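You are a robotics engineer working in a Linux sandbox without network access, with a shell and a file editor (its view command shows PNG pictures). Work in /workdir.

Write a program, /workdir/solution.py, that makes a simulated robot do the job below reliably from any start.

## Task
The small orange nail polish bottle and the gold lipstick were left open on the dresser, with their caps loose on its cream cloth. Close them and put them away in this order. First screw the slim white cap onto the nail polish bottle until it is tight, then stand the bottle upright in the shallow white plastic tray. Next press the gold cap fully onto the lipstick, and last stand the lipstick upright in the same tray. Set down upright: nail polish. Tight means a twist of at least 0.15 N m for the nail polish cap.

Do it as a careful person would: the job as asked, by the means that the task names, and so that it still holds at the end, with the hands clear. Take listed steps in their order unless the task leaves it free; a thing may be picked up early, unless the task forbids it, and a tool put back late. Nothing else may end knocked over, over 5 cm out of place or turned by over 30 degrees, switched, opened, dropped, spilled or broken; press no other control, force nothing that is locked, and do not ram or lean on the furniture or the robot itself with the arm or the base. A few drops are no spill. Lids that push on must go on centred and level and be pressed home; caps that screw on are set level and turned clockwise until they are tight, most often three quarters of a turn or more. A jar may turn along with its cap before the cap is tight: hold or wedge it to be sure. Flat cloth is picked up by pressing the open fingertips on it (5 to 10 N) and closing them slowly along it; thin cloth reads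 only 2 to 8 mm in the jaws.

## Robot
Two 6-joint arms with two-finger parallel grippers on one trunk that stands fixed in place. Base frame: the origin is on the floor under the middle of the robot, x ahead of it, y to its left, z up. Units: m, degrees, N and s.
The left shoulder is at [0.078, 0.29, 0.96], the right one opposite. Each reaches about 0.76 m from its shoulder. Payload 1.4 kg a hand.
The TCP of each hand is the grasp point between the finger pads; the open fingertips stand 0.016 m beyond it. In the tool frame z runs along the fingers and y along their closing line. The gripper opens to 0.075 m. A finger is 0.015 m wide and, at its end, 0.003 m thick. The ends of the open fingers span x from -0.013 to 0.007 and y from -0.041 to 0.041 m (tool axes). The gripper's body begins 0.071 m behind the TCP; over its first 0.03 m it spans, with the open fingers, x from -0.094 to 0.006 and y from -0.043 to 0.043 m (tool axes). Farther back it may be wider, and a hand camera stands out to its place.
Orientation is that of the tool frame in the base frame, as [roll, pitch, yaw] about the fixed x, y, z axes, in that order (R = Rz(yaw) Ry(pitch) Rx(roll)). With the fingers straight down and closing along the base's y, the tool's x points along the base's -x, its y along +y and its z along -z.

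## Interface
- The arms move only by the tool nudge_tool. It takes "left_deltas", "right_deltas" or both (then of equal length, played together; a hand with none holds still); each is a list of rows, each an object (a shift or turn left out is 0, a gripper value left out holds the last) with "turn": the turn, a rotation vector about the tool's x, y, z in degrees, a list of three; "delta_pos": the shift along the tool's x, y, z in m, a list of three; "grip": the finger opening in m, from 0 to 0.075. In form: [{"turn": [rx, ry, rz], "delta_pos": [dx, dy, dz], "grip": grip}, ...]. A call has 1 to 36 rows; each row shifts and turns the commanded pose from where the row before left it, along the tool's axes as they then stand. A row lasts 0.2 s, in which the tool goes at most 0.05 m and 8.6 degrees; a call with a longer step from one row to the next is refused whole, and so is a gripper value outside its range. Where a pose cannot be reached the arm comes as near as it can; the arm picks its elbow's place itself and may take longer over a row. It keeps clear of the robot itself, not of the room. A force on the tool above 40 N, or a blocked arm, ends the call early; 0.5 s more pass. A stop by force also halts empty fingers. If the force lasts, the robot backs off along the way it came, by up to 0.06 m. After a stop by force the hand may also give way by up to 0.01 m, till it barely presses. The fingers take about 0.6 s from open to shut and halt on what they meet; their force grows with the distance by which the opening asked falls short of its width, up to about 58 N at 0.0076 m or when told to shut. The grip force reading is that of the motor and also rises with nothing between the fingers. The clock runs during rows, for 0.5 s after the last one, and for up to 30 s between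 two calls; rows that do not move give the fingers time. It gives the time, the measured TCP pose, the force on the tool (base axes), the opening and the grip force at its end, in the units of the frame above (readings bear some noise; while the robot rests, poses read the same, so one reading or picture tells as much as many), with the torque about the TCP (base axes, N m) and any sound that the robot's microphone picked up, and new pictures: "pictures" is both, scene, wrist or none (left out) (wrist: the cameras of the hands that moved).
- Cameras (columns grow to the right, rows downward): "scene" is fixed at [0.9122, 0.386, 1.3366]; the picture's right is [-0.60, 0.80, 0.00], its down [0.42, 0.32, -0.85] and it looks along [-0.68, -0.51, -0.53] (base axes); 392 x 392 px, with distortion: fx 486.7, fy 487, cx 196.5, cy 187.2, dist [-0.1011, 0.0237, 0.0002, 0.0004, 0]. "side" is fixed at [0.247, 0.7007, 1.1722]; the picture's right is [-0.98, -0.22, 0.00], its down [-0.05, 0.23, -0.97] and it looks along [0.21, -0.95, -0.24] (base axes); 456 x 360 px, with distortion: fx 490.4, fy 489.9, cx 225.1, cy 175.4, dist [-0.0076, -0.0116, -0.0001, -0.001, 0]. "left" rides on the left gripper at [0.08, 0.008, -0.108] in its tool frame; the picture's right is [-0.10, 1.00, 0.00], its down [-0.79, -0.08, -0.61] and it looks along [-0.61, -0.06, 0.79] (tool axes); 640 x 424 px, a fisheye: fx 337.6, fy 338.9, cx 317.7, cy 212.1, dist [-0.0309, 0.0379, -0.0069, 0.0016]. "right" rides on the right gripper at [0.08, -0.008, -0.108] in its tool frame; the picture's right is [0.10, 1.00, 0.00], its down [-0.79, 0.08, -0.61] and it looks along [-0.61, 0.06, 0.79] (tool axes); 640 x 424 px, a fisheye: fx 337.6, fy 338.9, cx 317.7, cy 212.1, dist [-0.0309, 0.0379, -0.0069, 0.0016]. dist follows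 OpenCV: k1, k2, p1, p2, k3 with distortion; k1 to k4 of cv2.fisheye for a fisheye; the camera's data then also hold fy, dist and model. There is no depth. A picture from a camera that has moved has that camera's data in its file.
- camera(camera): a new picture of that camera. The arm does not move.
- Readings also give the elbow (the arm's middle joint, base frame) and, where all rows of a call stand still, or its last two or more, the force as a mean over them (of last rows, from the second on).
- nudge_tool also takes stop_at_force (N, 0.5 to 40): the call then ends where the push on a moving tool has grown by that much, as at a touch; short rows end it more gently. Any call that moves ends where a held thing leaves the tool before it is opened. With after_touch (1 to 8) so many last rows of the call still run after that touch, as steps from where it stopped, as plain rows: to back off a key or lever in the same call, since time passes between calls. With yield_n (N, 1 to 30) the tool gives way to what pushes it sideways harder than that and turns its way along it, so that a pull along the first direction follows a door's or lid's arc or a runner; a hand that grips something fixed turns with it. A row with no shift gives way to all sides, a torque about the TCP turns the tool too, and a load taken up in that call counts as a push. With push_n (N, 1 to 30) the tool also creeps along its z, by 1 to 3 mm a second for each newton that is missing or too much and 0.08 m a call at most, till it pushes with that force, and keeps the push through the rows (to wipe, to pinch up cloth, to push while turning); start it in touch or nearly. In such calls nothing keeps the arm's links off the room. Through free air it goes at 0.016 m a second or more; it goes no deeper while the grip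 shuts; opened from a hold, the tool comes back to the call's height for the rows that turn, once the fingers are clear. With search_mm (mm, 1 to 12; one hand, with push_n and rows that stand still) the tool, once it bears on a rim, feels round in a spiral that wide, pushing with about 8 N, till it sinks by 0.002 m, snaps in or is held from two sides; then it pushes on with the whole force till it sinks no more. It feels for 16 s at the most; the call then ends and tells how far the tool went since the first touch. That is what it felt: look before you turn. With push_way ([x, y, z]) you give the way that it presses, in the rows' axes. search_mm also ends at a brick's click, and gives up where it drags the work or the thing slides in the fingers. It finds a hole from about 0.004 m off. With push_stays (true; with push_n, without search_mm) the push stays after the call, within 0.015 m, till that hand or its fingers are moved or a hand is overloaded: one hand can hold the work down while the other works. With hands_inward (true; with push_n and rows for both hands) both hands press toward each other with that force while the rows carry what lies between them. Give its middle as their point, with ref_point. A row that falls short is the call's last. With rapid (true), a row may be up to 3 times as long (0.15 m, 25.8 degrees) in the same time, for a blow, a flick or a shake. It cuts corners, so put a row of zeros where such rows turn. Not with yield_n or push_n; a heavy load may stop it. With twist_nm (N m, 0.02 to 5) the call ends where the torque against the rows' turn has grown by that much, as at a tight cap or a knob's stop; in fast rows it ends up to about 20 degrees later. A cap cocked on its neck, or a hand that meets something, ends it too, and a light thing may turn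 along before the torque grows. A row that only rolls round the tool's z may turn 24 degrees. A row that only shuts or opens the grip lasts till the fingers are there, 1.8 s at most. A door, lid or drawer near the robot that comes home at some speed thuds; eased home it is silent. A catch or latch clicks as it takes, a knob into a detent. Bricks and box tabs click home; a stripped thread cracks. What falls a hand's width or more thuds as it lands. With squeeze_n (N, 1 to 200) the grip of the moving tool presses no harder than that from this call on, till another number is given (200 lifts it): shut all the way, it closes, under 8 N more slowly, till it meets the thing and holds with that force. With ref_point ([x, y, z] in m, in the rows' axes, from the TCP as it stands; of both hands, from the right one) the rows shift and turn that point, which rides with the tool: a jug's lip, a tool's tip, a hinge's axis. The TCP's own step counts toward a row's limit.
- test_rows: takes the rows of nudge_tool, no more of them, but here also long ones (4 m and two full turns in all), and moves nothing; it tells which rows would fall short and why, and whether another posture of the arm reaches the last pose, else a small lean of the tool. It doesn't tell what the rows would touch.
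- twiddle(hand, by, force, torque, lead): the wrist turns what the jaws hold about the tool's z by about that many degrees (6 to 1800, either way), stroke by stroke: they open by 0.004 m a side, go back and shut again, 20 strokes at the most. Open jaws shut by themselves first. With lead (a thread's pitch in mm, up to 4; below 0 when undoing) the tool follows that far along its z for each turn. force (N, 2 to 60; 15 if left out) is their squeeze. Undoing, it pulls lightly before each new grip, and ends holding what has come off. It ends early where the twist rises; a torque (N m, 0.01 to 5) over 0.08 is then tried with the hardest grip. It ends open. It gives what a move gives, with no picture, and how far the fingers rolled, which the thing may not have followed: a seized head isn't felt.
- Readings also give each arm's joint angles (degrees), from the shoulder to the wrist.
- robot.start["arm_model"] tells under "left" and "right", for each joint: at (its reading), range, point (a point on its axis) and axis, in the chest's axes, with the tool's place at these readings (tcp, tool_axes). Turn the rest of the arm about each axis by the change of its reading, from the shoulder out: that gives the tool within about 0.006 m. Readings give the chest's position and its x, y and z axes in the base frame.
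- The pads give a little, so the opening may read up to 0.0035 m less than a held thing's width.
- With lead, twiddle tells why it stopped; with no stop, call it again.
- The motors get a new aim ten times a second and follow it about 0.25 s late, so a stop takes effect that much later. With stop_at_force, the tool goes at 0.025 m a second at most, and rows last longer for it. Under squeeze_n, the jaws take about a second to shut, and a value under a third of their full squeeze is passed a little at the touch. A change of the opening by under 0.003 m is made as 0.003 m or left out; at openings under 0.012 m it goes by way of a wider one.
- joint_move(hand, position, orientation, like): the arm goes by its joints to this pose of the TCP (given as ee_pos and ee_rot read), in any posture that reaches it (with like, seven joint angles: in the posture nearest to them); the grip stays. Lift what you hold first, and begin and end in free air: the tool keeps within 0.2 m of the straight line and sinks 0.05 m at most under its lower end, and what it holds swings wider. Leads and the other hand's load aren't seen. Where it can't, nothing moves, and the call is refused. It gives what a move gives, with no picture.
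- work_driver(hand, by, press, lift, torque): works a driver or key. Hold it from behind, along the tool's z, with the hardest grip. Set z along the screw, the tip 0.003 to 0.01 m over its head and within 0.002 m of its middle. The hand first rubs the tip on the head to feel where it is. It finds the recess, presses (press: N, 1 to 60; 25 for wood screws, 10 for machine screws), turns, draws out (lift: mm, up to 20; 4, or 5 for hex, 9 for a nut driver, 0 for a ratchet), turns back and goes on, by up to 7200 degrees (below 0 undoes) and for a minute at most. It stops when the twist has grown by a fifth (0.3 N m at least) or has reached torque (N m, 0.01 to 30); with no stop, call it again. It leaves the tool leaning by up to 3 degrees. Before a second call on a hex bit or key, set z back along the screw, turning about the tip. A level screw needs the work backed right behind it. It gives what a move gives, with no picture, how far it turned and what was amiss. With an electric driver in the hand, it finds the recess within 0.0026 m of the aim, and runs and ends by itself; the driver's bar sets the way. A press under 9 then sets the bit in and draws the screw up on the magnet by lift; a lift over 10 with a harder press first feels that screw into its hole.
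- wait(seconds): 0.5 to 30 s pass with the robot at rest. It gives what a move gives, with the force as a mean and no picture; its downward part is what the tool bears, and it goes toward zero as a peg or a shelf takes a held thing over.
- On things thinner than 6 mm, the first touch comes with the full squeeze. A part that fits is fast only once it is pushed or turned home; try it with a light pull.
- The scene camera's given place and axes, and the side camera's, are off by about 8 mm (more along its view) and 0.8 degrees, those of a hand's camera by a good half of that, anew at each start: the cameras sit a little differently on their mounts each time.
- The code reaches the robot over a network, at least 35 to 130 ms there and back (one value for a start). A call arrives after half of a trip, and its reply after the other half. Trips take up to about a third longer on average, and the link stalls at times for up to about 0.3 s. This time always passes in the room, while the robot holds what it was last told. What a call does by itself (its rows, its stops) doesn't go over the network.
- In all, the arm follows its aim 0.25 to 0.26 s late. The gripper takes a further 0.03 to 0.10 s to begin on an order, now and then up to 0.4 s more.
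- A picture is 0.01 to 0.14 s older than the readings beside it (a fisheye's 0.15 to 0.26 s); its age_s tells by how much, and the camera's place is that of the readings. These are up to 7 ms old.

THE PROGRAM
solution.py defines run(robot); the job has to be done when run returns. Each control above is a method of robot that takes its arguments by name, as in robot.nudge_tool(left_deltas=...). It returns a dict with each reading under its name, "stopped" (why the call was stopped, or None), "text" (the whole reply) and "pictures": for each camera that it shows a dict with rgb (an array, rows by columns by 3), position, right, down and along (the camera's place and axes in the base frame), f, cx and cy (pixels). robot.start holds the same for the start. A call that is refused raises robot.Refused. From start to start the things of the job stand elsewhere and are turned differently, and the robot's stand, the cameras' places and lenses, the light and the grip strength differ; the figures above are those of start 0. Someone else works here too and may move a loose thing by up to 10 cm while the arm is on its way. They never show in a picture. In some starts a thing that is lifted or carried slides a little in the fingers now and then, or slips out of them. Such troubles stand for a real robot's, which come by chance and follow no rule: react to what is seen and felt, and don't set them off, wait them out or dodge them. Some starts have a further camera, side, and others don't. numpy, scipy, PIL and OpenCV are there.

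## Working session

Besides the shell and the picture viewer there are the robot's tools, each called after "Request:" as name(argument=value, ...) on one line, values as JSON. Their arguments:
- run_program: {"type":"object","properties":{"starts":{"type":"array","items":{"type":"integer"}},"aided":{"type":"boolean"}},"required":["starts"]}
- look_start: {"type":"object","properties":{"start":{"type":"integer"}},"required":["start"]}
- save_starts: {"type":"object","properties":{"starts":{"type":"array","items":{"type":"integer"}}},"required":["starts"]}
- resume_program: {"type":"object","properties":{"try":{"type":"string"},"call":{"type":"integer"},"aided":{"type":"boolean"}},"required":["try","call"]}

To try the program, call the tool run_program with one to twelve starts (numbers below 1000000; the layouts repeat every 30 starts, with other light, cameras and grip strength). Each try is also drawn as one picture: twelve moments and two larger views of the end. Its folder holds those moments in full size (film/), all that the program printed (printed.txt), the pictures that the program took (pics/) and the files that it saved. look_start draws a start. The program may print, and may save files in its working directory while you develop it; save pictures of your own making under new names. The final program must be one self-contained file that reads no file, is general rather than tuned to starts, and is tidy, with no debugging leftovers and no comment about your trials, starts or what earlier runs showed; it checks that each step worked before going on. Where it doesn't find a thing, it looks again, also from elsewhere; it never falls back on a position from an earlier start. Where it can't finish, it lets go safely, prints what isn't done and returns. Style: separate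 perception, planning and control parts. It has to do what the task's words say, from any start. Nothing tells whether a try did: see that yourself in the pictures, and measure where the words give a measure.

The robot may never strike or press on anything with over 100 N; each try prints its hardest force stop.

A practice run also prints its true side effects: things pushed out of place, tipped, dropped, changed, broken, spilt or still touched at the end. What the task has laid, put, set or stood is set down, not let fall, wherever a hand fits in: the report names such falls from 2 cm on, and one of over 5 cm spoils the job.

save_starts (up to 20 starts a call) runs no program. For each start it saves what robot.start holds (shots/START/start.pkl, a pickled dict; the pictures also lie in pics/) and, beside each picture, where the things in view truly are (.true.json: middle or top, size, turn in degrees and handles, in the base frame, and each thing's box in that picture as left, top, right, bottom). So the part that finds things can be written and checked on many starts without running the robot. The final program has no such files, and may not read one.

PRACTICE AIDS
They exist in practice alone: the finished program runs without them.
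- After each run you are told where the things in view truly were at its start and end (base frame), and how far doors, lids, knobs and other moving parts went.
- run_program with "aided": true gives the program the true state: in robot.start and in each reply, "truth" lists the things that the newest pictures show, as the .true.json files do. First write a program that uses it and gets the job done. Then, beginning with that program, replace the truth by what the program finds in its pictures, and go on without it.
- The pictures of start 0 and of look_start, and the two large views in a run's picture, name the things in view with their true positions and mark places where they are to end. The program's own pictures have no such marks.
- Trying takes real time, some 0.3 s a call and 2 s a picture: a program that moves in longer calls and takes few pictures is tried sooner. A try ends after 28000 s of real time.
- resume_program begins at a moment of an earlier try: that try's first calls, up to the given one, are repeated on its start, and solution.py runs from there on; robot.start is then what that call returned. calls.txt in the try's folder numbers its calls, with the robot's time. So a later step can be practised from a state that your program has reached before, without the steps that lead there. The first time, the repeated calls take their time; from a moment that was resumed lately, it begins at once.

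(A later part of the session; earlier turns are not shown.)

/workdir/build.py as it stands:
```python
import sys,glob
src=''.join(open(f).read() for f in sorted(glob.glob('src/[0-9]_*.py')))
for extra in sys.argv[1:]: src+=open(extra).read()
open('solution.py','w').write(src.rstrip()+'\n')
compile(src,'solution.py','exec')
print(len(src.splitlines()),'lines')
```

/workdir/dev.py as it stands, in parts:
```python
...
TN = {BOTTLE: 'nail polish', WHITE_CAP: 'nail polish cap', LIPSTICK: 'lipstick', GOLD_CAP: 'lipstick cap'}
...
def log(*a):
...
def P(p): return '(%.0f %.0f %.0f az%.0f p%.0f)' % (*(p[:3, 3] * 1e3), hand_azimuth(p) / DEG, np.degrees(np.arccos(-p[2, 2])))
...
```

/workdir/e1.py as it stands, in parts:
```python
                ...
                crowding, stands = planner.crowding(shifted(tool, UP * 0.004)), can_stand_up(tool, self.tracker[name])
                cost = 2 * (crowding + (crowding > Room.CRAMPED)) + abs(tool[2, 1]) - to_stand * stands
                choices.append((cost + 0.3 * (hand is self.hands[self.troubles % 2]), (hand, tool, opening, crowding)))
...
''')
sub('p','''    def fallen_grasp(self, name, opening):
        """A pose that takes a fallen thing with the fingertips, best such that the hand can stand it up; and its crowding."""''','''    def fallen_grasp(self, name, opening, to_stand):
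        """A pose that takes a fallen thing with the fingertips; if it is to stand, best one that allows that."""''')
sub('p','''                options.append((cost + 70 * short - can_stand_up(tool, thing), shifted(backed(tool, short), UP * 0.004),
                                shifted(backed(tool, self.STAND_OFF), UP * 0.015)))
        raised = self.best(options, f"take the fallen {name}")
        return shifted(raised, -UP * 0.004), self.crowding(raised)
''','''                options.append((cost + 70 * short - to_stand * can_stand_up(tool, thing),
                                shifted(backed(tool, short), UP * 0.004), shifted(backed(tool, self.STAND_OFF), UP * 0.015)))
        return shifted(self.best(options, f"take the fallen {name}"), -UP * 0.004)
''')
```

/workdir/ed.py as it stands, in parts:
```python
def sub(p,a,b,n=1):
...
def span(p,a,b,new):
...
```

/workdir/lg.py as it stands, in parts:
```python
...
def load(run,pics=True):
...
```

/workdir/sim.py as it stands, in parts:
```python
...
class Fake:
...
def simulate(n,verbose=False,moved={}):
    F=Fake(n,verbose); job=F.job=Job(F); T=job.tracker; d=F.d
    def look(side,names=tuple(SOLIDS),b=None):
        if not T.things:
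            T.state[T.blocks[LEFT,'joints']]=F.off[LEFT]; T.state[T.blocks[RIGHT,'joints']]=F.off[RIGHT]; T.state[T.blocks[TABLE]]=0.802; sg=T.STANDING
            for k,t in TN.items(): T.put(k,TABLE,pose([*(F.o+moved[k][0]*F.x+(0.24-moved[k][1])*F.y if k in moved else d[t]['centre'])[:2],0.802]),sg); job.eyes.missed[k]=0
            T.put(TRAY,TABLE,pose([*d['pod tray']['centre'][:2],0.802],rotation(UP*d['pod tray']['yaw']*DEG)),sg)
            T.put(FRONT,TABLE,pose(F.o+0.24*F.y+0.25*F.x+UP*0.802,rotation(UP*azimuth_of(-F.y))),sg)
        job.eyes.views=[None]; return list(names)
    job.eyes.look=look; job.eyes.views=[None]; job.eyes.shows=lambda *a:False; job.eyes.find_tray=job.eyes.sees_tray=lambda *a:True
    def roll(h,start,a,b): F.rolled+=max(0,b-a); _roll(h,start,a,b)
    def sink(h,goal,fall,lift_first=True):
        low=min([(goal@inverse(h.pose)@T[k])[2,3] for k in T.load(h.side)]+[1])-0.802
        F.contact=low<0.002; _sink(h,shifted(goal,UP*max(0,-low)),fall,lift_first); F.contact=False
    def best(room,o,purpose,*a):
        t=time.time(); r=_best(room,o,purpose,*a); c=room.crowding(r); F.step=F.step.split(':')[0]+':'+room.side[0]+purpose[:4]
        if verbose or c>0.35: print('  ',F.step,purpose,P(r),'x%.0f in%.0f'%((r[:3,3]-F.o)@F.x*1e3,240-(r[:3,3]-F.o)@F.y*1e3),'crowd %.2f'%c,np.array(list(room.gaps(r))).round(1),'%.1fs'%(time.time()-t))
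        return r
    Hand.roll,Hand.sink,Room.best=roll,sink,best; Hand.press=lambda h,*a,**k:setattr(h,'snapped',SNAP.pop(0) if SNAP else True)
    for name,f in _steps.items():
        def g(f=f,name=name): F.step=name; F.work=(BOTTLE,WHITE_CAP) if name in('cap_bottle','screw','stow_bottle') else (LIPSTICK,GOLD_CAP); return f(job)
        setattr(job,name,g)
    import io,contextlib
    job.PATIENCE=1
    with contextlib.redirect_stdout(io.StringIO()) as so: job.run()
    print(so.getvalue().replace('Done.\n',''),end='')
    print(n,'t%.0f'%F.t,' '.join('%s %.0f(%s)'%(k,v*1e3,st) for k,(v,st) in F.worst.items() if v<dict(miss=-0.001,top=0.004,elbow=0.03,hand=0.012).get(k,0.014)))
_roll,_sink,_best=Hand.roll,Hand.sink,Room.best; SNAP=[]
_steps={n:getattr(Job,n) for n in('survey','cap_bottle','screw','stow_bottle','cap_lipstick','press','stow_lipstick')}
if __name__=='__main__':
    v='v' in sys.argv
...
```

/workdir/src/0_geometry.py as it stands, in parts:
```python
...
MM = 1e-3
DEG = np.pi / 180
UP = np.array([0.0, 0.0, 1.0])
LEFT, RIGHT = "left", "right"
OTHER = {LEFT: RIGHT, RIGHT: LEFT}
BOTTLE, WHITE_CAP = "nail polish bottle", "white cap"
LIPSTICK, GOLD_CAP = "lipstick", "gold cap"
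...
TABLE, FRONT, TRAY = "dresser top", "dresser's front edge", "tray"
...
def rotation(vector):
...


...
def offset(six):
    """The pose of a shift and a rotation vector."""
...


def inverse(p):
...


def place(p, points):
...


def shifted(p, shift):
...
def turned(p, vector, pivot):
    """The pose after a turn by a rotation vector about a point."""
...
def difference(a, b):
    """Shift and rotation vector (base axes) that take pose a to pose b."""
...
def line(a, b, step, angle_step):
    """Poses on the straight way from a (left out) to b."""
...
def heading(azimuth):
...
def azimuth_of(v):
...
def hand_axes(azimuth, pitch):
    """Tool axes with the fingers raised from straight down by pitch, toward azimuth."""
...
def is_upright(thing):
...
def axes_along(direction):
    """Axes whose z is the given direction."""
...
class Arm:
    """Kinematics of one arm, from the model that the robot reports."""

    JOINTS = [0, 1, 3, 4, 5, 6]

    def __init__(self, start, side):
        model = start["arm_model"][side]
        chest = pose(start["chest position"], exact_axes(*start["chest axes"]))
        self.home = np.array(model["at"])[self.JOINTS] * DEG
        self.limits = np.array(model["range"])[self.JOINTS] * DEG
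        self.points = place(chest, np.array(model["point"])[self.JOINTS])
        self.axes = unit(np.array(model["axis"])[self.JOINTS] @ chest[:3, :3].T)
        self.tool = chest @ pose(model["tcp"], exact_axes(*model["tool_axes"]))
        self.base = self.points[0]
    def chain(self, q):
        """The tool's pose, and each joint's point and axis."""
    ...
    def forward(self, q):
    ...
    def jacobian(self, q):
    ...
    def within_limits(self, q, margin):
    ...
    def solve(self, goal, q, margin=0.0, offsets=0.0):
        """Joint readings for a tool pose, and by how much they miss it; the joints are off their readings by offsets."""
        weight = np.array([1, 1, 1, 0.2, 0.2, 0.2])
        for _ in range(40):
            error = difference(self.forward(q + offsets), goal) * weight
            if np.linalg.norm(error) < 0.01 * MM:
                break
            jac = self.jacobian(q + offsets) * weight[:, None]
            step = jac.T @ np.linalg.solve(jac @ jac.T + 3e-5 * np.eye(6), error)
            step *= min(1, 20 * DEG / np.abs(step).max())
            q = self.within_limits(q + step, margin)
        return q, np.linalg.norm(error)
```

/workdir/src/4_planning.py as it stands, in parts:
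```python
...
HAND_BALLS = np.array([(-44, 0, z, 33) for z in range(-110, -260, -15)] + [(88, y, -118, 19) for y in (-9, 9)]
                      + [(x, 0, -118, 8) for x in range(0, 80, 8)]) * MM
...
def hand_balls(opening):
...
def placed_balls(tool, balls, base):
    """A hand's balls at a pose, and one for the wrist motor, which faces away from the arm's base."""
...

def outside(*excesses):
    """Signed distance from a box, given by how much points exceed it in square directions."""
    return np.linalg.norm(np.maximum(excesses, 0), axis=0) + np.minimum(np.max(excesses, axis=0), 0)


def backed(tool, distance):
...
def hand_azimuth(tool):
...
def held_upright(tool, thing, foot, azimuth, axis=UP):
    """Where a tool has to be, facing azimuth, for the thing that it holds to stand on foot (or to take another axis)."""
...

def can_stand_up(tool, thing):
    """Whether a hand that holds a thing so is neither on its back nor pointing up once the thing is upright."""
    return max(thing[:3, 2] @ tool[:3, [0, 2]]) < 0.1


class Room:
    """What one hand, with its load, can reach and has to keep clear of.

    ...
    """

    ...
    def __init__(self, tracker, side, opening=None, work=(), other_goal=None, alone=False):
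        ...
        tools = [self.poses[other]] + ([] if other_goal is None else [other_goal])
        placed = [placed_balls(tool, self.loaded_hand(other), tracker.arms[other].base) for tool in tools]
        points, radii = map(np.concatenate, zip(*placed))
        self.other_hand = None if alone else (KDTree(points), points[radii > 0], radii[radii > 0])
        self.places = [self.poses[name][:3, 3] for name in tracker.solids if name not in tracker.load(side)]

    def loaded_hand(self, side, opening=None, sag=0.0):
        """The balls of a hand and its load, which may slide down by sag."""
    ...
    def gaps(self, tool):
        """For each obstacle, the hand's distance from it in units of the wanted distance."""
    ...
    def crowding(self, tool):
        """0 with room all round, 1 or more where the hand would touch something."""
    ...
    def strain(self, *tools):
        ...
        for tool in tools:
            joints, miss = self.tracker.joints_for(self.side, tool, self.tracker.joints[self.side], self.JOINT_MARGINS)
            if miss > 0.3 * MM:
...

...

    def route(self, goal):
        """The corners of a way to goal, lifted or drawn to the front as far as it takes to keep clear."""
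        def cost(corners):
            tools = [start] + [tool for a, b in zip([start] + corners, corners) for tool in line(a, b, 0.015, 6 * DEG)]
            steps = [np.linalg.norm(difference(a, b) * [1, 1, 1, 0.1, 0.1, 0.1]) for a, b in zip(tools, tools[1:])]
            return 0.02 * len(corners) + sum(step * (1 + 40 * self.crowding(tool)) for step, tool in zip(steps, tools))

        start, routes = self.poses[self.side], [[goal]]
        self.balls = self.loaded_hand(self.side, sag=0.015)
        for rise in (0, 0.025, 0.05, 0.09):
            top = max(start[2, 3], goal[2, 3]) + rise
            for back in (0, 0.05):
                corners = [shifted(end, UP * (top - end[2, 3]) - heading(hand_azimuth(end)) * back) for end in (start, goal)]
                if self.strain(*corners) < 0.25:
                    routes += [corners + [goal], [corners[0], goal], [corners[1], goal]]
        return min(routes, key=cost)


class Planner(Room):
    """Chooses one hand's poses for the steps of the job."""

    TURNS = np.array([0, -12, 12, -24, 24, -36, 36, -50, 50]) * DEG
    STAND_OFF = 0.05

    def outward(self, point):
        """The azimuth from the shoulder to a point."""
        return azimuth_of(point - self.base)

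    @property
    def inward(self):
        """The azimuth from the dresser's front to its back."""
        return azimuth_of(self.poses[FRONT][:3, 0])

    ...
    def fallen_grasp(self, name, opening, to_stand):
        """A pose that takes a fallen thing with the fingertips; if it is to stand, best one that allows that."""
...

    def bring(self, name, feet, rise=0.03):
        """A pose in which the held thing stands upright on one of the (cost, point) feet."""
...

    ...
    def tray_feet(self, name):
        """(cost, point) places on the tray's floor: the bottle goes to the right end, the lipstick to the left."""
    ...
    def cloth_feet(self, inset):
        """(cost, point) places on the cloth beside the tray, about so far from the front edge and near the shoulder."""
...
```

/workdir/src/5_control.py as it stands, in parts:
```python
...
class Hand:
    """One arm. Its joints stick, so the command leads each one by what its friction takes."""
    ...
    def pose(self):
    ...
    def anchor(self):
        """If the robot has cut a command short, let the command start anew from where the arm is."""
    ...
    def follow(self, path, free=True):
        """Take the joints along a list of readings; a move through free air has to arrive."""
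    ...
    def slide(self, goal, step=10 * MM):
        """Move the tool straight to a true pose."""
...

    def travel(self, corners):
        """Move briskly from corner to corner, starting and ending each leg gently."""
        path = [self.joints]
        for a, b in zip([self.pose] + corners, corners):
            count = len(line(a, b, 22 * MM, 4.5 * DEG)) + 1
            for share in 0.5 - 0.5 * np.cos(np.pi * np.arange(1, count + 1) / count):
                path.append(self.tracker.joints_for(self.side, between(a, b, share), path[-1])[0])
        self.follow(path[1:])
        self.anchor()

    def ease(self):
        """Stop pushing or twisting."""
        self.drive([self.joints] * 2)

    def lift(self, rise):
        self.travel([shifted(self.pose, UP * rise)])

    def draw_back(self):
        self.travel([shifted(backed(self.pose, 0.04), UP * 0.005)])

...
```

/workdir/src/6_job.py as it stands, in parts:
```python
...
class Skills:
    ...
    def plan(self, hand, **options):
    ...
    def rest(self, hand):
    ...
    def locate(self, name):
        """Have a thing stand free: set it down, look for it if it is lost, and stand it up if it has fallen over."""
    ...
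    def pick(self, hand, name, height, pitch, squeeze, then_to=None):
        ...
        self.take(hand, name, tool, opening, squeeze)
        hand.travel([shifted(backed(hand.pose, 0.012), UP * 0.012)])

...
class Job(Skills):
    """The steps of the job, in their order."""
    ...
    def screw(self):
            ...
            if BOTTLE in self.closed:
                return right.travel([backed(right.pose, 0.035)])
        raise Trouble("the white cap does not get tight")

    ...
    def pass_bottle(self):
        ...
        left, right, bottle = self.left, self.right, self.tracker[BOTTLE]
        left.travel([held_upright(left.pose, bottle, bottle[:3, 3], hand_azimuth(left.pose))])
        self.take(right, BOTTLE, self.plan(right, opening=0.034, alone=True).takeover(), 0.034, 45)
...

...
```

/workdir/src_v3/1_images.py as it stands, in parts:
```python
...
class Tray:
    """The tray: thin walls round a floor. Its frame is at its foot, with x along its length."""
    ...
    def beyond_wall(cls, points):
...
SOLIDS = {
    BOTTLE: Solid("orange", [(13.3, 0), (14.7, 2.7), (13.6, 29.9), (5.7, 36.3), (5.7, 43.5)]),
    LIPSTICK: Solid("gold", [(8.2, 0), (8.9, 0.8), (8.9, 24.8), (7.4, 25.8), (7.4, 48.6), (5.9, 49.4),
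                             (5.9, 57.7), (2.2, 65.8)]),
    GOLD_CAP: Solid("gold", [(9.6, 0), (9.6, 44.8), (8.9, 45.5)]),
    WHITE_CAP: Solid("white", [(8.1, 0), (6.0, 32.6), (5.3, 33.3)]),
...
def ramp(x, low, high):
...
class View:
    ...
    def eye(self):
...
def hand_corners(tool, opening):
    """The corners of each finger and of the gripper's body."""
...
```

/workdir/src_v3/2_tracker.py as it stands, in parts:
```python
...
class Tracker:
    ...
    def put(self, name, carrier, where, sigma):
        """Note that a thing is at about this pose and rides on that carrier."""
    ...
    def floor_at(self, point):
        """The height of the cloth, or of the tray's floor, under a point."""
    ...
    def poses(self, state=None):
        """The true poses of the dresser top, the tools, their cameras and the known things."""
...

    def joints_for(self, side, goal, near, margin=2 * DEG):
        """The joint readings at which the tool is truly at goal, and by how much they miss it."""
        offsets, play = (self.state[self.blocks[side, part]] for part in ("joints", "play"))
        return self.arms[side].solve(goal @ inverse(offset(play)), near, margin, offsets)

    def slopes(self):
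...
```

```bash
cd /workdir && cp -r src src_v4 && cat > e2.py <<'EOF'
from ed import *
span('g','''        weight = np.array([1, 1, 1, 0.2, 0.2, 0.2])''','''        return q, np.linalg.norm(error)''','''        weight = np.array([1, 1, 1, 0.2, 0.2, 0.2])
        for _ in range(40):
            error = difference(self.forward(q + offsets), goal) * weight
            jac, free = self.jacobian(q + offsets) * weight[:, None], 1
            for _ in range(2):
                step = (jac * free).T @ np.linalg.solve(jac * free @ jac.T + 3e-5 * np.eye(6), error)
                step = self.within_limits(q + step / max(1, np.abs(step).max() / (20 * DEG)), margin) - q
                free = step != 0
            if np.abs(step).max() < 0.001 * DEG:
                break
            q = q + step
''')
EOF
python3 e2.py; python3 build.py; cat > t1.py <<'EOF'
from sim import *
F=Fake(0,False); print(F.arms[LEFT].limits.T/DEG)
def mk(n):
    F=Fake(n,False); job=F.job=Job(F); T=job.tracker; d=F.d
    T.state[T.blocks[LEFT,'joints']]=F.off[LEFT]; T.state[T.blocks[RIGHT,'joints']]=F.off[RIGHT]; T.state[T.blocks[TABLE]]=0.802; sg=T.STANDING
    for k,t in TN.items(): T.put(k,TABLE,pose([*d[t]['centre'][:2],0.802]),sg)
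    T.put(TRAY,TABLE,pose([*d['pod tray']['centre'][:2],0.802],rotation(UP*d['pod tray']['yaw']*DEG)),sg)
    T.put(FRONT,TABLE,pose(F.o+0.24*F.y+0.25*F.x+UP*0.802,rotation(UP*azimuth_of(-F.y))),sg)
    for h in job.hands: job.rest(h)
    return F,job,T
if __name__=='__main__':
  for n in (0,12,21,22):
    F,job,T=mk(n)
    for h in job.hands:
        out=[]
        for th in range(-80,111,10):
            tool=pose(UP*0.019,hand_axes(0,th*DEG))@pose([0,0,-0.005])
            T.put(BOTTLE,h.side,h.pose@inverse(tool),T.STANDING); T.put(WHITE_CAP,BOTTLE,T[BOTTLE]@pose(UP*0.039),T.STANDING)
            pl=job.plan(h); pl.TURNS=np.r_[Planner.TURNS,np.array([65,80,95,110,125,140])*DEG,-np.array([65,80,95,110,125,140])*DEG]
            try: r=pl.bring(BOTTLE,pl.cloth_feet(0.06),0.025); out.append('%d:%.0f/%.1f'%(th,(hand_azimuth(r)-pl.outward(r[:3,3]))/DEG,pl.crowding(shifted(r,UP*0.004))))
            except Trouble: out.append('%d:-'%th)
        print(n,h.side[0],' '.join(out))
EOF
OMP_NUM_THREADS=1 python3 t1.py
```

```text
2145 lines
[[-148.  -88.    2.  -88.    2. -118.]
 [ 173.  118.  175.   88.  178.  118.]]
0 r -80:- -70:110/2.8 -60:110/0.3 -50:110/0.3 -40:110/0.3 -30:110/0.3 -20:110/0.3 -10:110/0.3 0:-110/0.3 10:- 20:0/0.3 30:0/0.3 40:12/0.3 50:12/0.3 60:-36/0.3 70:-50/0.3 80:-50/0.3 90:-50/0.3 100:-50/1.9 110:-
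0 l -80:- -70:- -60:- -50:110/1.0 -40:110/0.3 -30:95/0.3 -20:95/0.3 -10:95/0.3 0:-95/0.3 10:0/0.3 20:0/0.3 30:0/0.3 40:0/0.3 50:0/0.3 60:0/0.3 70:0/0.3 80:0/0.3 90:0/0.3 100:- 110:-
12 r -80:- -70:110/2.5 -60:110/0.3 -50:95/0.3 -40:95/0.3 -30:95/0.3 -20:95/0.3 -10:80/0.3 0:65/0.3 10:-0/0.3 20:-0/0.3 30:-0/0.3 40:12/0.3 50:-24/0.3 60:-36/0.3 70:-36/0.3 80:-50/0.3 90:-50/0.3 100:-50/1.4 110:-
12 l -80:- -70:- -60:- -50:110/1.0 -40:110/0.3 -30:110/0.3 -20:110/0.3 -10:- 0:- 10:- 20:0/0.3 30:0/0.3 40:0/0.3 50:0/0.3 60:0/0.3 70:-0/0.3 80:0/0.3 90:0/0.3 100:- 110:-
21 r -80:- -70:- -60:- -50:- -40:- -30:- -20:- -10:- 0:- 10:- 20:- 30:- 40:12/0.3 50:-24/0.3 60:-36/0.3 70:-36/0.3 80:-36/0.3 90:-50/0.3 100:-50/1.1 110:-
21 l -80:- -70:- -60:- -50:110/1.0 -40:110/0.3 -30:110/0.3 -20:110/0.3 -10:110/0.3 0:- 10:- 20:0/0.3 30:0/0.3 40:0/0.3 50:0/0.3 60:0/0.3 70:0/0.3 80:0/0.3 90:0/0.3 100:- 110:-
22 r -80:- -70:- -60:110/0.9 -50:- -40:- -30:- -20:- -10:- 0:- 10:- 20:- 30:0/0.3 40:12/0.3 50:12/0.3 60:-36/0.3 70:-50/0.3 80:-50/0.3 90:-50/0.3 100:-50/2.4 110:-
22 l -80:- -70:- -60:- -50:125/0.3 -40:95/0.3 -30:80/0.3 -20:80/0.3 -10:65/0.3 0:24/0.3 10:0/0.3 20:0/0.3 30:-0/0.3 40:0/0.3 50:0/0.3 60:0/0.3 70:-0/0.3 80:0/0.3 90:-50/0.3 100:- 110:-
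```

```bash
cd /workdir && cat > t2.py <<'EOF'
from t1 import *
F,job,T=mk(222)
for h,q in ((LEFT,[58.4, 7.0, 100.6, 41.7, 98.1, 16.6]),(RIGHT,[31.8, 50.8, 56.2, 48.7, 96.5, 18.3]),(LEFT,[0,30,60,0,90,0]),(LEFT,[0,30,60,88,90,0]),(LEFT,[0,30,60,88,130,60])):
    a=F.arms[h]; tool,pts,ax=a.chain(np.array(q)*DEG); print(h,P(tool)); print((pts*1e3).round().tolist(), np.linalg.norm(np.diff(pts,axis=0),axis=1).round(3)); print('  wrist',(place(tool,[-0.044,0,-0.185])*1e3).round(),'motor',(placed_balls(tool,HAND_BALLS,a.base)[0][0]*1e3).round())
a,b=F.arms[LEFT],F.arms[RIGHT]
tl=a.forward(np.array([58.4, 7.0, 100.6, 41.7, 98.1, 16.6])*DEG); _,pts,_=b.chain(np.array([31.8, 50.8, 56.2, 48.7, 96.5, 18.3])*DEG)
p,r=placed_balls(tl,hand_balls(0.075),a.base)
for i in (1,2,3): print(i,(cdist(p,np.linspace(pts[i],pts[i+1],20)).min(1)-r).min())
EOF
OMP_NUM_THREADS=1 python3 t2.py; grep -n "^\[53[67]\]" runs/035_start222/trace.txt | cut -c1-170
```

```text
[[-148.  -88.    2.  -88.    2. -118.]
 [ 173.  118.  175.   88.  178.  118.]]
left (274 -27 977 az-40 p32)
[[60.0, 300.0, 919.0], [71.0, 283.0, 960.0], [88.0, 256.0, 1222.0], [219.0, 41.0, 1205.0], [257.0, -20.0, 1162.0], [253.0, -3.0, 1111.0]] [0.05 0.26 0.25 0.08 0.05]
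  wrist [ 232.   16. 1157.] motor [ 258.  -27. 1187.]
right (520 -21 876 az12 p25)
[[60.0, -300.0, 919.0], [77.0, -289.0, 960.0], [251.0, -182.0, 1127.0], [465.0, -49.0, 1113.0], [521.0, -14.0, 1061.0], [505.0, -29.0, 1013.0]] [0.05 0.26 0.25 0.08 0.05]
  wrist [ 483.  -35. 1062.] motor [ 528.   -7. 1086.]
left (697 300 1205 az-0 p90)
[[60.0, 300.0, 919.0], [80.0, 300.0, 960.0], [212.0, 300.0, 1189.0], [457.0, 300.0, 1249.0], [531.0, 300.0, 1288.0], [566.0, 300.0, 1249.0]] [0.05 0.26 0.25 0.08 0.05]
  wrist [ 512.  300. 1249.] motor [ 512.  300. 1307.]
left (422 300 1007 az-0 p2)
[[60.0, 300.0, 919.0], [80.0, 300.0, 960.0], [212.0, 300.0, 1189.0], [457.0, 300.0, 1249.0], [499.0, 300.0, 1176.0], [461.0, 300.0, 1139.0]] [0.05 0.26 0.25 0.08 0.05]
  wrist [ 459.  300. 1193.] motor [ 517.  300. 1195.]
left (443 378 1022 az66 p40)
[[60.0, 300.0, 919.0], [80.0, 300.0, 960.0], [212.0, 300.0, 1189.0], [457.0, 300.0, 1249.0], [499.0, 300.0, 1176.0], [461.0, 323.0, 1148.0]] [0.05 0.26 0.25 0.08 0.05]
  wrist [ 459.  288. 1189.] motor [ 517.  286. 1190.]
1 0.1084493315953082
2 0.07492383947547498
3 0.13472709039404754
673:[536]    plan r bring the nail polish bottle to its place (362 -197 866 az31 p25) crowd 0.00 [ 9.9 17.   1.3  1.9  1.   5.3]
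674:[536]    plan l look on (294 -85 952 az-43 p30) crowd 0.01 [14.  18.9  5.1 17.6  6.3  7.1  0.9]
675:[537] == get_clear cpu 149
```

```bash
cd /workdir && cat > t3.py <<'EOF'
from lg import *
import glob
st=pickle.load(open('shots/0/start.pkl','rb')); arms={h:Arm(st,h) for h in (LEFT,RIGHT)}; B=hand_balls(0.06); res=[]
for f in sorted(glob.glob('runs/03[1-5]_*/log.pkl')+glob.glob('runs/02[7-9]_*/log.pkl')):
    L=pickle.load(open(f,'rb')); m=(9,); 
    for n,name,kw,o in L:
        if name!='nudge_tool' or len(kw.get('left_deltas',kw.get('right_deltas')))<5: continue
        c={h:arms[h].chain(np.array(o[h+'_joint angles'])[Arm.JOINTS]*DEG) for h in arms}; ds=[]
        for h in arms:
            p,r=placed_balls(c[h][0],B,arms[h].base); pts=c[OTHER[h]][1]
            ds.append((cdist(p,np.linspace(pts[2],pts[3],12)).min(1)-r).min())
        ff=cdist(*[np.linspace(c[h][1][2],c[h][1][3],12) for h in arms]).min()
        res.append((round(min(ds)*1e3),round(ff*1e3),'meet' in o['text'],f[5:-8],n))
res.sort(); seen=set()
for r in res[:400]:
    if (r[3],r[2]) not in seen: seen.add((r[3],r[2])); print(r)
    if len(seen)>16: break
print(sorted(r[1] for r in res)[:5])
EOF
OMP_NUM_THREADS=1 python3 t3.py
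```

```text
(36, 143, True, '029_start152', 10)
(67, 206, False, '032_start220', 97)
(67, 206, False, '033_start220', 97)
(68, 179, False, '028_start146', 150)
(69, 182, False, '028_start141', 164)
(69, 184, False, '034_start225', 198)
(69, 220, False, '035_start232', 273)
(70, 182, False, '029_start146', 160)
(71, 183, False, '031_start201', 168)
(71, 185, False, '027_start128', 152)
(72, 186, False, '029_start149', 167)
(73, 186, False, '028_start138', 158)
(73, 187, False, '031_start202', 259)
(73, 188, True, '031_start202', 253)
(75, 189, False, '028_start147', 226)
(75, 189, False, '031_start218', 165)
(76, 189, False, '027_start104', 168)
[143, 179, 182, 182, 183]
```

```bash
cd /workdir && cat > t3.py <<'EOF'
from lg import *
st=pickle.load(open('shots/0/start.pkl','rb')); arms={h:Arm(st,h) for h in (LEFT,RIGHT)}; B=hand_balls(0.06)
for run,n in (('035_start222',537),('031_start202',253),('029_start152',10),('032_start220',97),('028_start146',150),('035_start232',273),('031_start202',259)):
    o=[l for l in pickle.load(open(f'runs/{run}/log.pkl','rb')) if l[0]==n][0][3]
    c={h:arms[h].chain(np.array(o[h+'_joint angles'])[Arm.JOINTS]*DEG) for h in arms}; out=[]
    pr={h:placed_balls(c[h][0],hand_balls(o[h+'_width']),arms[h].base) for h in arms}
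    for h in arms:
        p,r=pr[h]; pts=c[OTHER[h]][1]; seg=np.linspace(pts[2],pts[3],12); D=cdist(p,seg)-r[:,None]; i,j=np.unravel_index(D.argmin(),D.shape)
        out.append((h[0],round(D.min()*1e3),(place(inverse(c[h][0]),p[i])*1e3).round().tolist(),int(j),((p[i]-seg[j])*1e3).round().tolist()))
    D=cdist(pr[LEFT][0],pr[RIGHT][0])-pr[LEFT][1][:,None]-pr[RIGHT][1]
    print(run,n,'meet' in o['text'],min(out,key=lambda x:x[1]),'hh',round(D.min()*1e3))
EOF
OMP_NUM_THREADS=1 python3 t3.py
```

```text
035_start222 537 True ('l', 76, [-94.0, -43.0, -71.0], 3, [-28.0, 61.0, -35.0]) hh 75
031_start202 253 True ('l', 73, [-102.0, 1.0, -185.0], 10, [-68.0, 82.0, 18.0]) hh 20
029_start152 10 True ('r', 36, [-90.0, 36.0, -185.0], 7, [-44.0, -55.0, -7.0]) hh 45
032_start220 97 False ('r', 67, [-94.0, 43.0, -71.0], 10, [-57.0, -32.0, -15.0]) hh 7
028_start146 150 False ('l', 68, [-102.0, -1.0, -185.0], 9, [-40.0, 95.0, -5.0]) hh 34
035_start232 273 False ('l', 69, [-94.0, -43.0, -71.0], 11, [-48.0, 44.0, -24.0]) hh 36
031_start202 259 False ('l', 73, [-102.0, 0.0, -185.0], 10, [-69.0, 81.0, 15.0]) hh 21
```

```bash
cd /workdir && cat > e3.py <<'EOF'
from ed import *
sub('t','''    def joints_for(self, side, goal, near, margin=2 * DEG):
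        """The joint readings at which the tool is truly at goal, and by how much they miss it."""
        offsets, play = (self.state[self.blocks[side, part]] for part in ("joints", "play"))
        return self.arms[side].solve(goal @ inverse(offset(play)), near, margin, offsets)
''','''    def joints_for(self, side, goal, near=None, margin=2 * DEG):
        """The joint readings at which the tool is truly at goal, or nearest to it, and by how much they miss it."""
        offsets, play = (self.state[self.blocks[side, part]] for part in ("joints", "play"))
        near = self.joints[side] if near is None else near
        return self.arms[side].solve(goal @ inverse(offset(play)), near, margin, offsets)

    def tool_at(self, side, joints):
        """Where the tool truly is at these joint readings."""
        offsets, play = (self.state[self.blocks[side, part]] for part in ("joints", "play"))
        return self.arms[side].forward(joints + offsets) @ offset(play)
''')
sub('p','self.tracker.joints_for(self.side, tool, self.tracker.joints[self.side], self.JOINT_MARGINS)','self.tracker.joints_for(self.side, tool, margin=self.JOINT_MARGINS)')
sub('p','''        placed = [placed_balls(tool, self.loaded_hand(other), tracker.arms[other].base) for tool in tools]
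''','''        placed = [placed_balls(tool, self.loaded_hand(other), tracker.arms[other].base) for tool in tools]
        placed += [forearm_balls(tracker.arms[other], tracker.joints_for(other, tool)[0]) for tool in tools]
''')
sub('p','''def outside(*excesses):''','''def forearm_balls(arm, joints):
    return np.linspace(*arm.chain(joints)[1][2:4], 8), np.linspace(0.06, 0.025, 8)


def outside(*excesses):''')
span('p','''    def route(self, goal):''','''class Planner(Room):''','''    def route(self, goal):
        """The joint readings at the corners of a way to goal, lifted or drawn back as far as it takes to keep clear."""
        def joints(tool):
            return self.tracker.joints_for(self.side, tool)[0]

        start, least, choice = self.poses[self.side], np.inf, None
        self.balls, routes = self.loaded_hand(self.side, sag=0.015), [[]]
        for rise, back in product((0, 0.025, 0.05, 0.09, 0.14), (0, 0.05)):
            top = max(start[2, 3], goal[2, 3]) + rise
            corners = [joints(shifted(end, UP * (top - end[2, 3]) - heading(hand_azimuth(end)) * back))
                       for end in (start, goal)]
            routes += [corners[:1], corners[1:], corners]
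        for corners in routes:
            cost = self.route_cost([self.tracker.joints[self.side], *corners, joints(goal)], least)
            if cost < least:
                least, choice = cost, corners
        return choice + [joints(goal)]

    def route_cost(self, corners, enough):
        """The length of a way, made longer where it is crowded or takes a load off the dresser; counted up to enough."""
        tools = [self.tracker.tool_at(self.side, joints) for a, b in zip(corners, corners[1:])
                 for joints in np.linspace(a, b, int(np.abs((b - a) * Arm.LEVERS).max() / 0.015) + 2)]
        steps = [np.linalg.norm(difference(a, b) * [1, 1, 1, 0.1, 0.1, 0.1]) for a, b in zip(tools, tools[1:])]
        cost, loaded = 0.02 * len(corners) + sum(steps), self.tracker.load(self.side)
        for step, tool in zip(steps, tools):
            if cost < enough:
                risk = self.crowding(tool) + (ramp(place(self.frames[FRONT], tool[:3, 3])[0], 0.035, 0) if loaded else 0)
                cost += 40 * step * risk * (1 + risk)
        return cost


''')
sub('g','''    JOINTS = [0, 1, 3, 4, 5, 6]
''','''    JOINTS = [0, 1, 3, 4, 5, 6]
    LEVERS = np.array([0.4, 0.4, 0.35, 0.25, 0.2, 0.15])  # about how far the hand goes for a radian of each joint
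''')
span('c','''    def travel(self, corners):''','''    def ease(self):''','''    def travel(self, corners):
        """Move briskly from one set of joint readings to the next, starting and ending each leg gently."""
        path = []
        for a, b in zip([self.joints] + corners, corners):
            count = len(line(self.arm.forward(a), self.arm.forward(b), 22 * MM, 4.5 * DEG)) + 1
            path += [a + share * (b - a) for share in 0.5 - 0.5 * np.cos(np.pi * np.arange(1, count + 1) / count)]
        self.follow(path)

    def hop(self, goal):
        """Move briskly to a true pose nearby, or as near to it as the arm allows."""
        self.travel([self.tracker.joints_for(self.side, goal)[0]])

''')
sub('c','self.travel([shifted(self.pose, UP * rise)])','self.hop(shifted(self.pose, UP * rise))')
sub('c','self.travel([shifted(backed(self.pose, 0.04), UP * 0.005)])','self.hop(shifted(backed(self.pose, 0.04), UP * 0.005))')
sub('j','hand.travel([shifted(backed(hand.pose, 0.012), UP * 0.012)])','hand.hop(shifted(backed(hand.pose, 0.012), UP * 0.012))')
sub('j','right.travel([backed(right.pose, 0.035)])','right.hop(backed(right.pose, 0.035))')
sub('j','left.travel([held_upright(left.pose, bottle, bottle[:3, 3], hand_azimuth(left.pose))])','left.slide(held_upright(left.pose, bottle, bottle[:3, 3], hand_azimuth(left.pose)))')
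EOF
python3 e3.py; grep -n "travel\|anchor()" src/*.py
```

```text
src/2_tracker.py:47:            travel = np.abs(q - self.joints.get(side, q)).max()
src/2_tracker.py:48:            keep = np.exp(-travel / (40 * DEG) - 0.02 * (travel > 0.1 * DEG))
src/5_control.py:15:    def learn(self, way, shortfall, travel):
src/5_control.py:16:        self.doubt[:, 0, 0] += (0.04 * DEG) ** 2 + (0.01 * travel) ** 2
src/5_control.py:142:    def travel(self, corners):
src/5_control.py:152:        self.travel([self.tracker.joints_for(self.side, goal)[0]])
src/6_job.py:30:        hand.travel(self.plan(hand).route(goal))
src/6_job.py:257:        hand.anchor()
```

```bash
cd /workdir && cat > e4.py <<'EOF'
from ed import *
sub('c','''        self.follow(path)

''','''        self.follow(path)
        self.anchor()

''')
sub('j','left.slide(held_upright(left.pose, bottle,','left.hop(held_upright(left.pose, bottle,')
span('p','def can_stand_up(','class Room:','''def can_stand_up(tool, thing):
    """Whether a hand that holds a thing so is neither on its back nor pointing up once the thing is upright."""
    return is_upright(thing) or thing[:3, 2] @ tool[:3, 0] < -0.3 and thing[:3, 2] @ tool[:3, 2] < 0.05


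''')
span('p','    def fallen_grasp(','    def bring(','''    def fallen_grasp(self, name, opening, to_stand):
        """A pose that takes a fallen thing with the fingertips; if it is to stand, best one that allows that."""
        thing, options = self.poses[name], []
        point, along = place(thing, UP * 0.019), azimuth_of(thing[:3, 2])
        floor = self.tracker.floor_at(point)
        for turn, pitch, lean, aside in product(np.array([0, -25, 25, 180, 155, 205]) * DEG, np.arange(-35, 60, 10) * DEG,
                                                self.TURNS[:5], [0, -3.5 * MM, 3.5 * MM]):
            tool = pose(point, rotation(heading(along) * lean) @ hand_axes(along + turn, pitch)) @ pose([0, aside, 0])
            least = (np.vstack(hand_corners(tool, opening))[:, 2].min() - floor) / tool[2, 2]
            cost = 2 * abs(np.sin(turn)) + abs(lean) + 0.5 * abs(pitch + 25 * DEG) + 70 * abs(aside)
            for short in {max(least, 0), max(least, 0.008)} if least < 0.0125 else ():
                options.append((cost + 70 * short - 1.5 * to_stand * can_stand_up(tool, thing),
                                shifted(backed(tool, short), UP * 0.004), shifted(backed(tool, self.STAND_OFF), UP * 0.015)))
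        return shifted(self.best(options, f"take the fallen {name}"), -UP * 0.004)

    def lay(self, name):
        """A pose in which the held thing lies on the cloth, best square to an arm, whose hand can then stand it up."""
        tool, thing, options = self.poses[self.side], self.poses[name] @ pose(UP * 0.019), []
        for (cost, foot), turn, lean in product(self.cloth_feet(0.085), np.arange(-120, 121, 20) * DEG, self.TURNS[:3]):
            middle = foot + UP * SOLIDS[name].radius
            laid = held_upright(tool, thing, middle, self.outward(foot) + turn, thing[:3, 2] * [1, 1, 0])
            axis = (laid @ inverse(tool) @ thing)[:3, 2]
            laid = turned(laid, axis * lean, middle)
            cost += min(abs(axis @ heading(azimuth_of(foot - arm.base)) + 0.15) for arm in self.tracker.arms.values()) * 3
            options.append((cost + abs(laid[2, 1]) - 0.3 * axis[1], shifted(laid, UP * 0.01), laid, shifted(laid, UP * 0.03)))
        return shifted(self.best(options, f"lay the {name} down"), -UP * 0.01)

''')
sub('j','''+ abs(tool[2, 1]) - to_stand * stands''','''+ abs(tool[2, 1]) - 1.8 * to_stand * stands''')
EOF
python3 e4.py; python3 build.py; cat > rsim.py <<'EOF'
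# kinematics-only rehearsal of standing up fallen things
from sim import *
import sim,io,contextlib
from t1 import mk
def case(n,verbose):
    rng=np.random.default_rng(n); F,job,T=mk(n%30); F.step=''; name=BOTTLE if n<200 else LIPSTICK if n<300 else GOLD_CAP if n<400 else WHITE_CAP; cap={BOTTLE:WHITE_CAP,LIPSTICK:GOLD_CAP}.get(name); F.work=(name,cap); S=SOLIDS[name]
    if name in(LIPSTICK,GOLD_CAP): T.put(BOTTLE,TABLE,pose(job.plan(job.right).tray_feet(BOTTLE)[4][1]),T.STANDING); T.put(WHITE_CAP,BOTTLE,T[BOTTLE]@pose(UP*0.036),T.STANDING)
    kind=['cloth','tray','cloth','lean'][n%4] if cap else 'cloth'
    while 1:
        az=rng.uniform(-np.pi,np.pi); tilt=(93 if name==BOTTLE else 90)*DEG; L=0.072 if cap else S.height
        if kind=='cloth': mid=F.o+rng.uniform(0.1,0.24 if cap else 0.34)*F.x+(0.24-rng.uniform(0.035,0.12 if name in(BOTTLE,WHITE_CAP) else 0.17))*F.y; mid[2]=0.802+S.radius
        else: mid=place(T[TRAY],[rng.uniform(-.07,.07),rng.uniform(-.045,.045),Tray.FLOOR+S.radius])
        if kind=='lean': tilt=47*DEG; mid[2]+=0.009
        ax=UP*np.cos(tilt)+heading(az)*np.sin(tilt); where=pose(mid-ax*0.019,axes_along(ax)); sp=place(where,np.outer(np.linspace(0,L,9),UP)); bw=Tray.beyond_wall(place(inverse(T[TRAY]),sp))
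        if any(np.linalg.norm((sp-T[k][:3,3])[:,:2],axis=1).min()<0.026 for k in SOLIDS if k not in F.work): continue
        if kind=='cloth' and bw.min()>0.012 or kind=='tray' and bw[:5].max()<-0.012 and bw.max()<-0.003 or kind=='lean' and abs(bw[4]+0.006)<0.003 and bw[0]<-0.02: break
    T.put(name,TABLE,where,T.STANDING)
    if cap: T.put(cap,name,where@pose(UP*(0.039 if name==BOTTLE else 0.026)),T.STANDING)
    E=job.eyes; E.look=lambda side,names=tuple(SOLIDS),b=None:list(names); E.find_tray=E.sees_tray=lambda *a:True; job.lose=lambda nm:None; seq=[]
    def sink(h,goal,fall,lift_first=True):
        low=min([place(goal@inverse(h.pose)@T[k],SOLIDS[k].corners())[:,2].min() for k in T.load(h.side)]+[1])-0.802
        F.contact=low<0.002; sim._sink(h,shifted(goal,UP*max(0,-low)),fall,lift_first); F.contact=False
    def best(room,o,purpose,*a):
        t=time.time(); r=sim._best(room,o,purpose,*a); c=room.crowding(r); F.step=room.side[0]+purpose[:4]
        if purpose[:3] in('lay','bri'): seq.append(F.step+'%.0f'%np.degrees(np.arccos(-r[2,2]))+('!%.1f'%c if c>0.5 else ''))
        if verbose: print('  ',F.step,purpose,P(r),'crowd %.2f'%c,np.array(list(room.gaps(r))).round(1),'%.1fs'%(time.time()-t))
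        return r
    _take=job.take
    def take(hand,nm,tool,opening,*a):
        c=job.plan(hand,opening=opening,work=F.work).crowding(shifted(tool,UP*0.004)); seq.append(hand.side[0]+'T'+('c' if (inverse(T[nm])@tool)[2,3]>0.045 else '')+('!%.1f'%c if c>0.5 else '')); _take(hand,nm,tool,opening,*a)
    job.take=take; Hand.sink,Room.best=sink,best; t=time.time()
    try: job.locate(name); r='ok'
    except Trouble as e: r=str(e)
    print(n,kind,'az%.0f'%(az/DEG),r,' '.join(seq),'|',' '.join('%s %.0f(%s)'%(k,v*1e3,st if verbose else st.split()[0]) for k,(v,st) in F.worst.items() if v<dict(miss=-0.001,top=-0.002,elbow=0.015,hand=0.012,tray=0,thing=0.002).get(k,0.008)),'%.0fs'%(time.time()-t),flush=True)
if __name__=='__main__':
    for a in sys.argv[1:]:
        if a!='v':
            for n in (range(*map(int,a.split('-'))) if '-' in a else [int(a)]): case(n,'v' in sys.argv)
EOF
sed -i 's/^F=Fake(0,False); print.*//' t1.py; export OMP_NUM_THREADS=1; (python3 rsim.py 0-20 > o1.txt 2>&1 & python3 rsim.py 20-40 > o2.txt 2>&1; wait); cat o1.txt o2.txt
```

```text
2176 lines
0 cloth az49 ok lT lbrin78 |  6s
1 tray az162 ok rT!0.5 rbrin68 |  5s
2 cloth az57 ok lT lbrin88 |  9s
3 lean az-40 ok lT!0.8 lbrin82 | tray -1(ltake) 6s
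4 cloth az160 ok rT rbrin68 |  7s
5 tray az180 ok lT!0.6 lbrin88 |  6s
6 cloth az-45 the nail polish bottle does not stand lT llay 30 lT llay 35 lT llay 35 lT llay 35 lT llay 35 | elbow 14(ltake) 46s
7 lean az19 ok lTc llay 8 lT lbrin65 | tray -1(ltake) 17s
8 cloth az-62 ok rT rbrin88 |  6s
9 tray az-99 ok rT rlay 12 lT lbrin55 | elbow 15(rrest) 16s
10 cloth az68 ok lT lbrin68 |  8s
11 lean az-170 ok rTc rlay 40 rT rbrin75 | hand 5(rlay) tray -0(ltake) 16s
12 cloth az-90 ok rT rbrin78 |  4s
13 tray az-150 ok rTc!1.5 rlay 22 rT rbrin65 | flow -22(rlay) tray -1(ltake) 20s
14 cloth az119 ok lT!0.8 llay 42 rT rbrin65 |  15s
15 lean az-87 ok lTc llay 12 lT lbrin85 |  18s
16 cloth az24 ok lT lbrin78 |  6s
17 tray az-26 ok rT rbrin88 |  4s
18 cloth az-36 ok rT rbrin88 |  6s
19 lean az3 ok rTc rlay 19 rT rbrin65 | flow 2(rlay) elbow 14(rrest) tray -1(ltake) 15s
20 cloth az8 ok lT lbrin88 |  5s
21 tray az63 ok lT lbrin78 |  5s
22 cloth az55 ok lT lbrin88 |  8s
23 lean az117 ok lT!0.7 llay 78 rT rbrin65 | tray -1(ltake) 15s
24 cloth az-61 ok rT!0.6 rbrin88 | flow -2(ltake) 5s
25 tray az15 ok rT!0.6 rbrin88 |  4s
26 cloth az77 ok lT lbrin58 | flow 5(r(313) 5s
27 lean az-75 the left hand finds no way to lay the nail polish bottle down lTc |  10s
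28 cloth az127 ok rT rbrin88 | flow 6(ltake) 7s
29 tray az-162 ok lT lbrin88 |  5s
30 cloth az-95 ok rT rbrin88 |  4s
31 lean az14 ok rTc rlay 38 rT rbrin65 |  13s
32 cloth az168 ok rT rbrin68 | flow 7(ltake) 9s
33 tray az9 ok lT lbrin88 |  5s
34 cloth az-179 ok rT rbrin68 |  6s
35 lean az-164 ok rT rlay 51 rT rbrin65 | tray -1(ltake) 13s
36 cloth az13 the nail polish bottle does not stand lT llay 30 lT llay 35 lT llay 35 lT llay 35 lT llay 35 |  46s
37 tray az73 ok lT lbrin78 |  4s
38 cloth az-5 ok lT lbrin88 |  8s
39 lean az-15 ok lT!0.6 lbrin80 | tray -1(ltake) 6s
```

```bash
cd /workdir && export OMP_NUM_THREADS=1; python3 - <<'EOF'
from ed import *
sub('p','np.arange(-120, 121, 20) * DEG, self.TURNS[:3]):','np.arange(-120, 121, 20) * DEG, self.TURNS[:5]):')
EOF
python3 build.py; (python3 rsim.py 6 27 v | head -24 > o1.txt 2>&1 & python3 rsim.py 13 24 36 v | head -24 > o2.txt 2>&1; wait); cat o1.txt o2.txt | sed 's/nail polish //' | cut -c1-150
```

```text
2176 lines
   rrest rest (225 -205 1000 az30 p15) crowd 0.00 [21.5 22.5 20.2 26.7  6.8 22.7  4.3  7.5  9.1] 0.0s
   lrest rest (225 205 1000 az-30 p15) crowd 0.00 [21.9 24.  23.5 26.6 14.  40.6 15.4  7.5  9.1] 0.0s
   rtake take the fallen bottle (547 -11 828 az135 p28) crowd 0.06 [ 2.2  5.2  2.5  0.8  2.3 12.8  5.4] 1.6s
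   ltake take the fallen bottle (548 -10 828 az-45 p25) crowd 0.00 [ 1.8  5.1  3.2  1.1  2.  13.6  8.8] 1.5s
   llay  lay the bottle down (552 -3 833 az69 p36) crowd 0.00 [ 1.9  5.2  1.3  1.3  1.2 14.6  6.1] 1.5s
   rrest rest (225 -205 1000 az30 p15) crowd 0.00 [21.8 23.6 20.2 26.7  6.8 22.7  4.3  7.5  4.1] 0.0s
   lrest rest (225 205 1000 az-30 p15) crowd 0.00 [22.2 22.3 23.5 26.6 14.2 41.  15.4  7.5  9.1] 0.0s
   rtake take the fallen bottle (553 -4 827 az69 p28) crowd 0.22 [ 1.3  5.   1.6  0.6  0.8 15.2  8.6] 4.8s
   ltake take the fallen bottle (555 2 828 az69 p19) crowd 0.07 [ 2.5  4.7  4.5  0.7  3.3 16.9  9.3] 0.7s
   lbrin bring the bottle to its place (502 -4 832 az-35 p75) crowd 0.00 [3.6 7.9 1.4 1.2 4.7 7.4 8.6] 1.5s
   rlook look on (438 -106 906 az53 p45) crowd 0.01 [ 5.7 12.7  2.3 11.1  0.9  9.   1.6] 0.0s
6 cloth az-45 ok lT llay 36 lT lbrin75 | elbow 14(llay  l(548 -11 877 az-42 p26)) 18s
   rrest rest (224 -205 1000 az30 p15) crowd 0.00 [21.4 29.4 23.3 30.   8.7 22.7  2.7  7.5  8.3] 0.0s
   lrest rest (224 205 1000 az-30 p15) crowd 0.00 [17.5 21.3 23.  24.8 11.9 34.8 13.   7.5  9.1] 0.0s
   rrest rest (224 -205 1000 az30 p15) crowd 0.00 [15.  14.5 23.3 30.   8.7 22.7  2.7  7.5  9.1] 0.0s
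   lrest rest (224 205 1000 az-30 p15) crowd 0.00 [19.8 20.7 23.  24.8 11.9 34.8 13.3  7.5  9.1] 0.0s
   rtake take the fallen bottle (446 -74 840 az-50 p35) crowd 0.92 [ 7.8 14.5  0.1  2.7  0.8  8.5  5.4] 1.7s
   ltake take the fallen bottle (445 -74 840 az-75 p42) crowd 0.94 [ 7.9 14.8  0.   1.7  1.4 10.1  4.6] 1.2s
   rtake take the fallen white cap (454 -101 867 az105 p37) crowd 0.32 [ 7.4 13.1  0.5  5.9  0.7 10.6  4.3] 0.4s
   ltake take the fallen white cap (456 -105 860 az-49 p51) crowd 0.25 [ 7.7 14.8  0.6  5.1  0.7  8.7  6.2] 1.3s
27 lean az-75 the left hand finds no way to lay the bottle down lTc |  13s
   rrest rest (225 -205 1000 az30 p15) crowd 0.00 [11.7 11.1 20.5 27.1  7.1 22.7  3.6  7.4  9.1] 0.0s
   lrest rest (225 205 1000 az-30 p15) crowd 0.00 [19.  19.4 24.1 25.4 13.1 38.1 16.   7.4  9.1] 0.0s
   rtake take the fallen bottle (372 -104 826 az30 p5) crowd 1.36 [ 5.4 12.1 -0.2  1.   2.4  7.8  8.2] 3.5s
   ltake take the fallen bottle (371 -104 833 az-150 p24) crowd 1.50 [ 9.1 13.9 -0.2  1.1  3.6  4.7  2.1] 2.0s
   rtake take the fallen white cap (340 -126 826 az30 p15) crowd 1.47 [ 6.5 11.8 -0.2  1.   2.3  7.8  8.5] 3.3s
   ltake take the fallen white cap (341 -124 828 az30 p28) crowd 1.58 [ 6.  12.1 -0.3  1.   2.6  7.9  3.7] 2.7s
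   rlay  lay the bottle down (477 15 830 az-47 p22) crowd 0.00 [ 1.1  6.3  1.1  1.3  1.3 13.1  7.5] 1.2s
   rrest rest (225 -205 1000 az30 p15) crowd 0.00 [19.6 19.9 20.5 27.1  7.2 22.7  3.6  7.6  9.1] 0.0s
   lrest rest (225 205 1000 az-30 p15) crowd 0.00 [19.6 18.5 24.1 25.4 13.1 38.1 16.   7.4  9.1] 0.0s
   rtake take the fallen bottle (501 -10 828 az133 p28) crowd 0.05 [ 4.6  7.5  1.   0.8  4.1 10.6  4.3] 0.2s
   ltake take the fallen bottle (502 -9 828 az-47 p25) crowd 0.00 [ 4.1  7.3  1.4  1.1  3.7 11.5  7.8] 2.0s
   rbrin bring the bottle to its place (507 34 834 az0 p65) crowd 0.00 [5.8 7.1 1.2 1.2 6.2 8.2 4.8] 0.5s
   llook look on (509 154 907 az-88 p45) crowd 0.00 [11.9  8.7  6.7 11.1  7.9 15.   1.5] 0.0s
13 tray az-150 ok rTc!1.5 rlay 22 rT rbrin65 | flow -22(rlay  r(480 0 862 az-47 p21)) tray -1(ltake r(340 -126 822 az30 p15)) 21s
   rrest rest (225 -205 1000 az30 p15) crowd 0.00 [20.2 26.7 20.5 27.2  6.3 22.7  2.4  7.4  8.1] 0.0s
   lrest rest (224 205 1000 az-30 p15) crowd 0.00 [18.8 20.9 23.  24.6 12.2 35.5 14.4  7.4  9.1] 0.0s
   rrest rest (225 -205 1000 az30 p15) crowd 0.00 [18.3 18.7 20.5 27.2  6.3 22.7  2.4  7.4  9.1] 0.0s
   lrest rest (224 205 1000 az-30 p15) crowd 0.00 [18.4 20.4 23.  24.6 12.2 35.5 14.4  7.4  9.2] 0.0s
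   rtake take the fallen bottle (470 -9 822 az-61 p5) crowd 0.61 [ 1.3  8.3  2.3  0.5  0.4 13.1  7.5] 0.2s
   ltake take the fallen bottle (466 -9 828 az-61 p15) crowd 0.00 [ 3.2  8.8  2.6  1.2  1.9 11.6  7.1] 0.9s
   rbrin bring the bottle to its place (460 16 831 az-12 p88) crowd 0.02 [5.7 9.6 0.9 1.2 6.  1.9 5. ] 0.3s
   llook look on (481 134 907 az-100 p45) crowd 0.00 [ 9.5  8.3  7.5 11.1  7.2 14.   1.8] 0.0s
24 cloth az-61 ok rT!0.6 rbrin88 | flow -2(ltake r(472 -13 883 az-61 p5)) 5s
   rrest rest (225 -205 1000 az30 p15) crowd 0.00 [17.7 25.9 20.2 26.7  6.8 22.7  4.3  7.5  4.6] 0.0s
```

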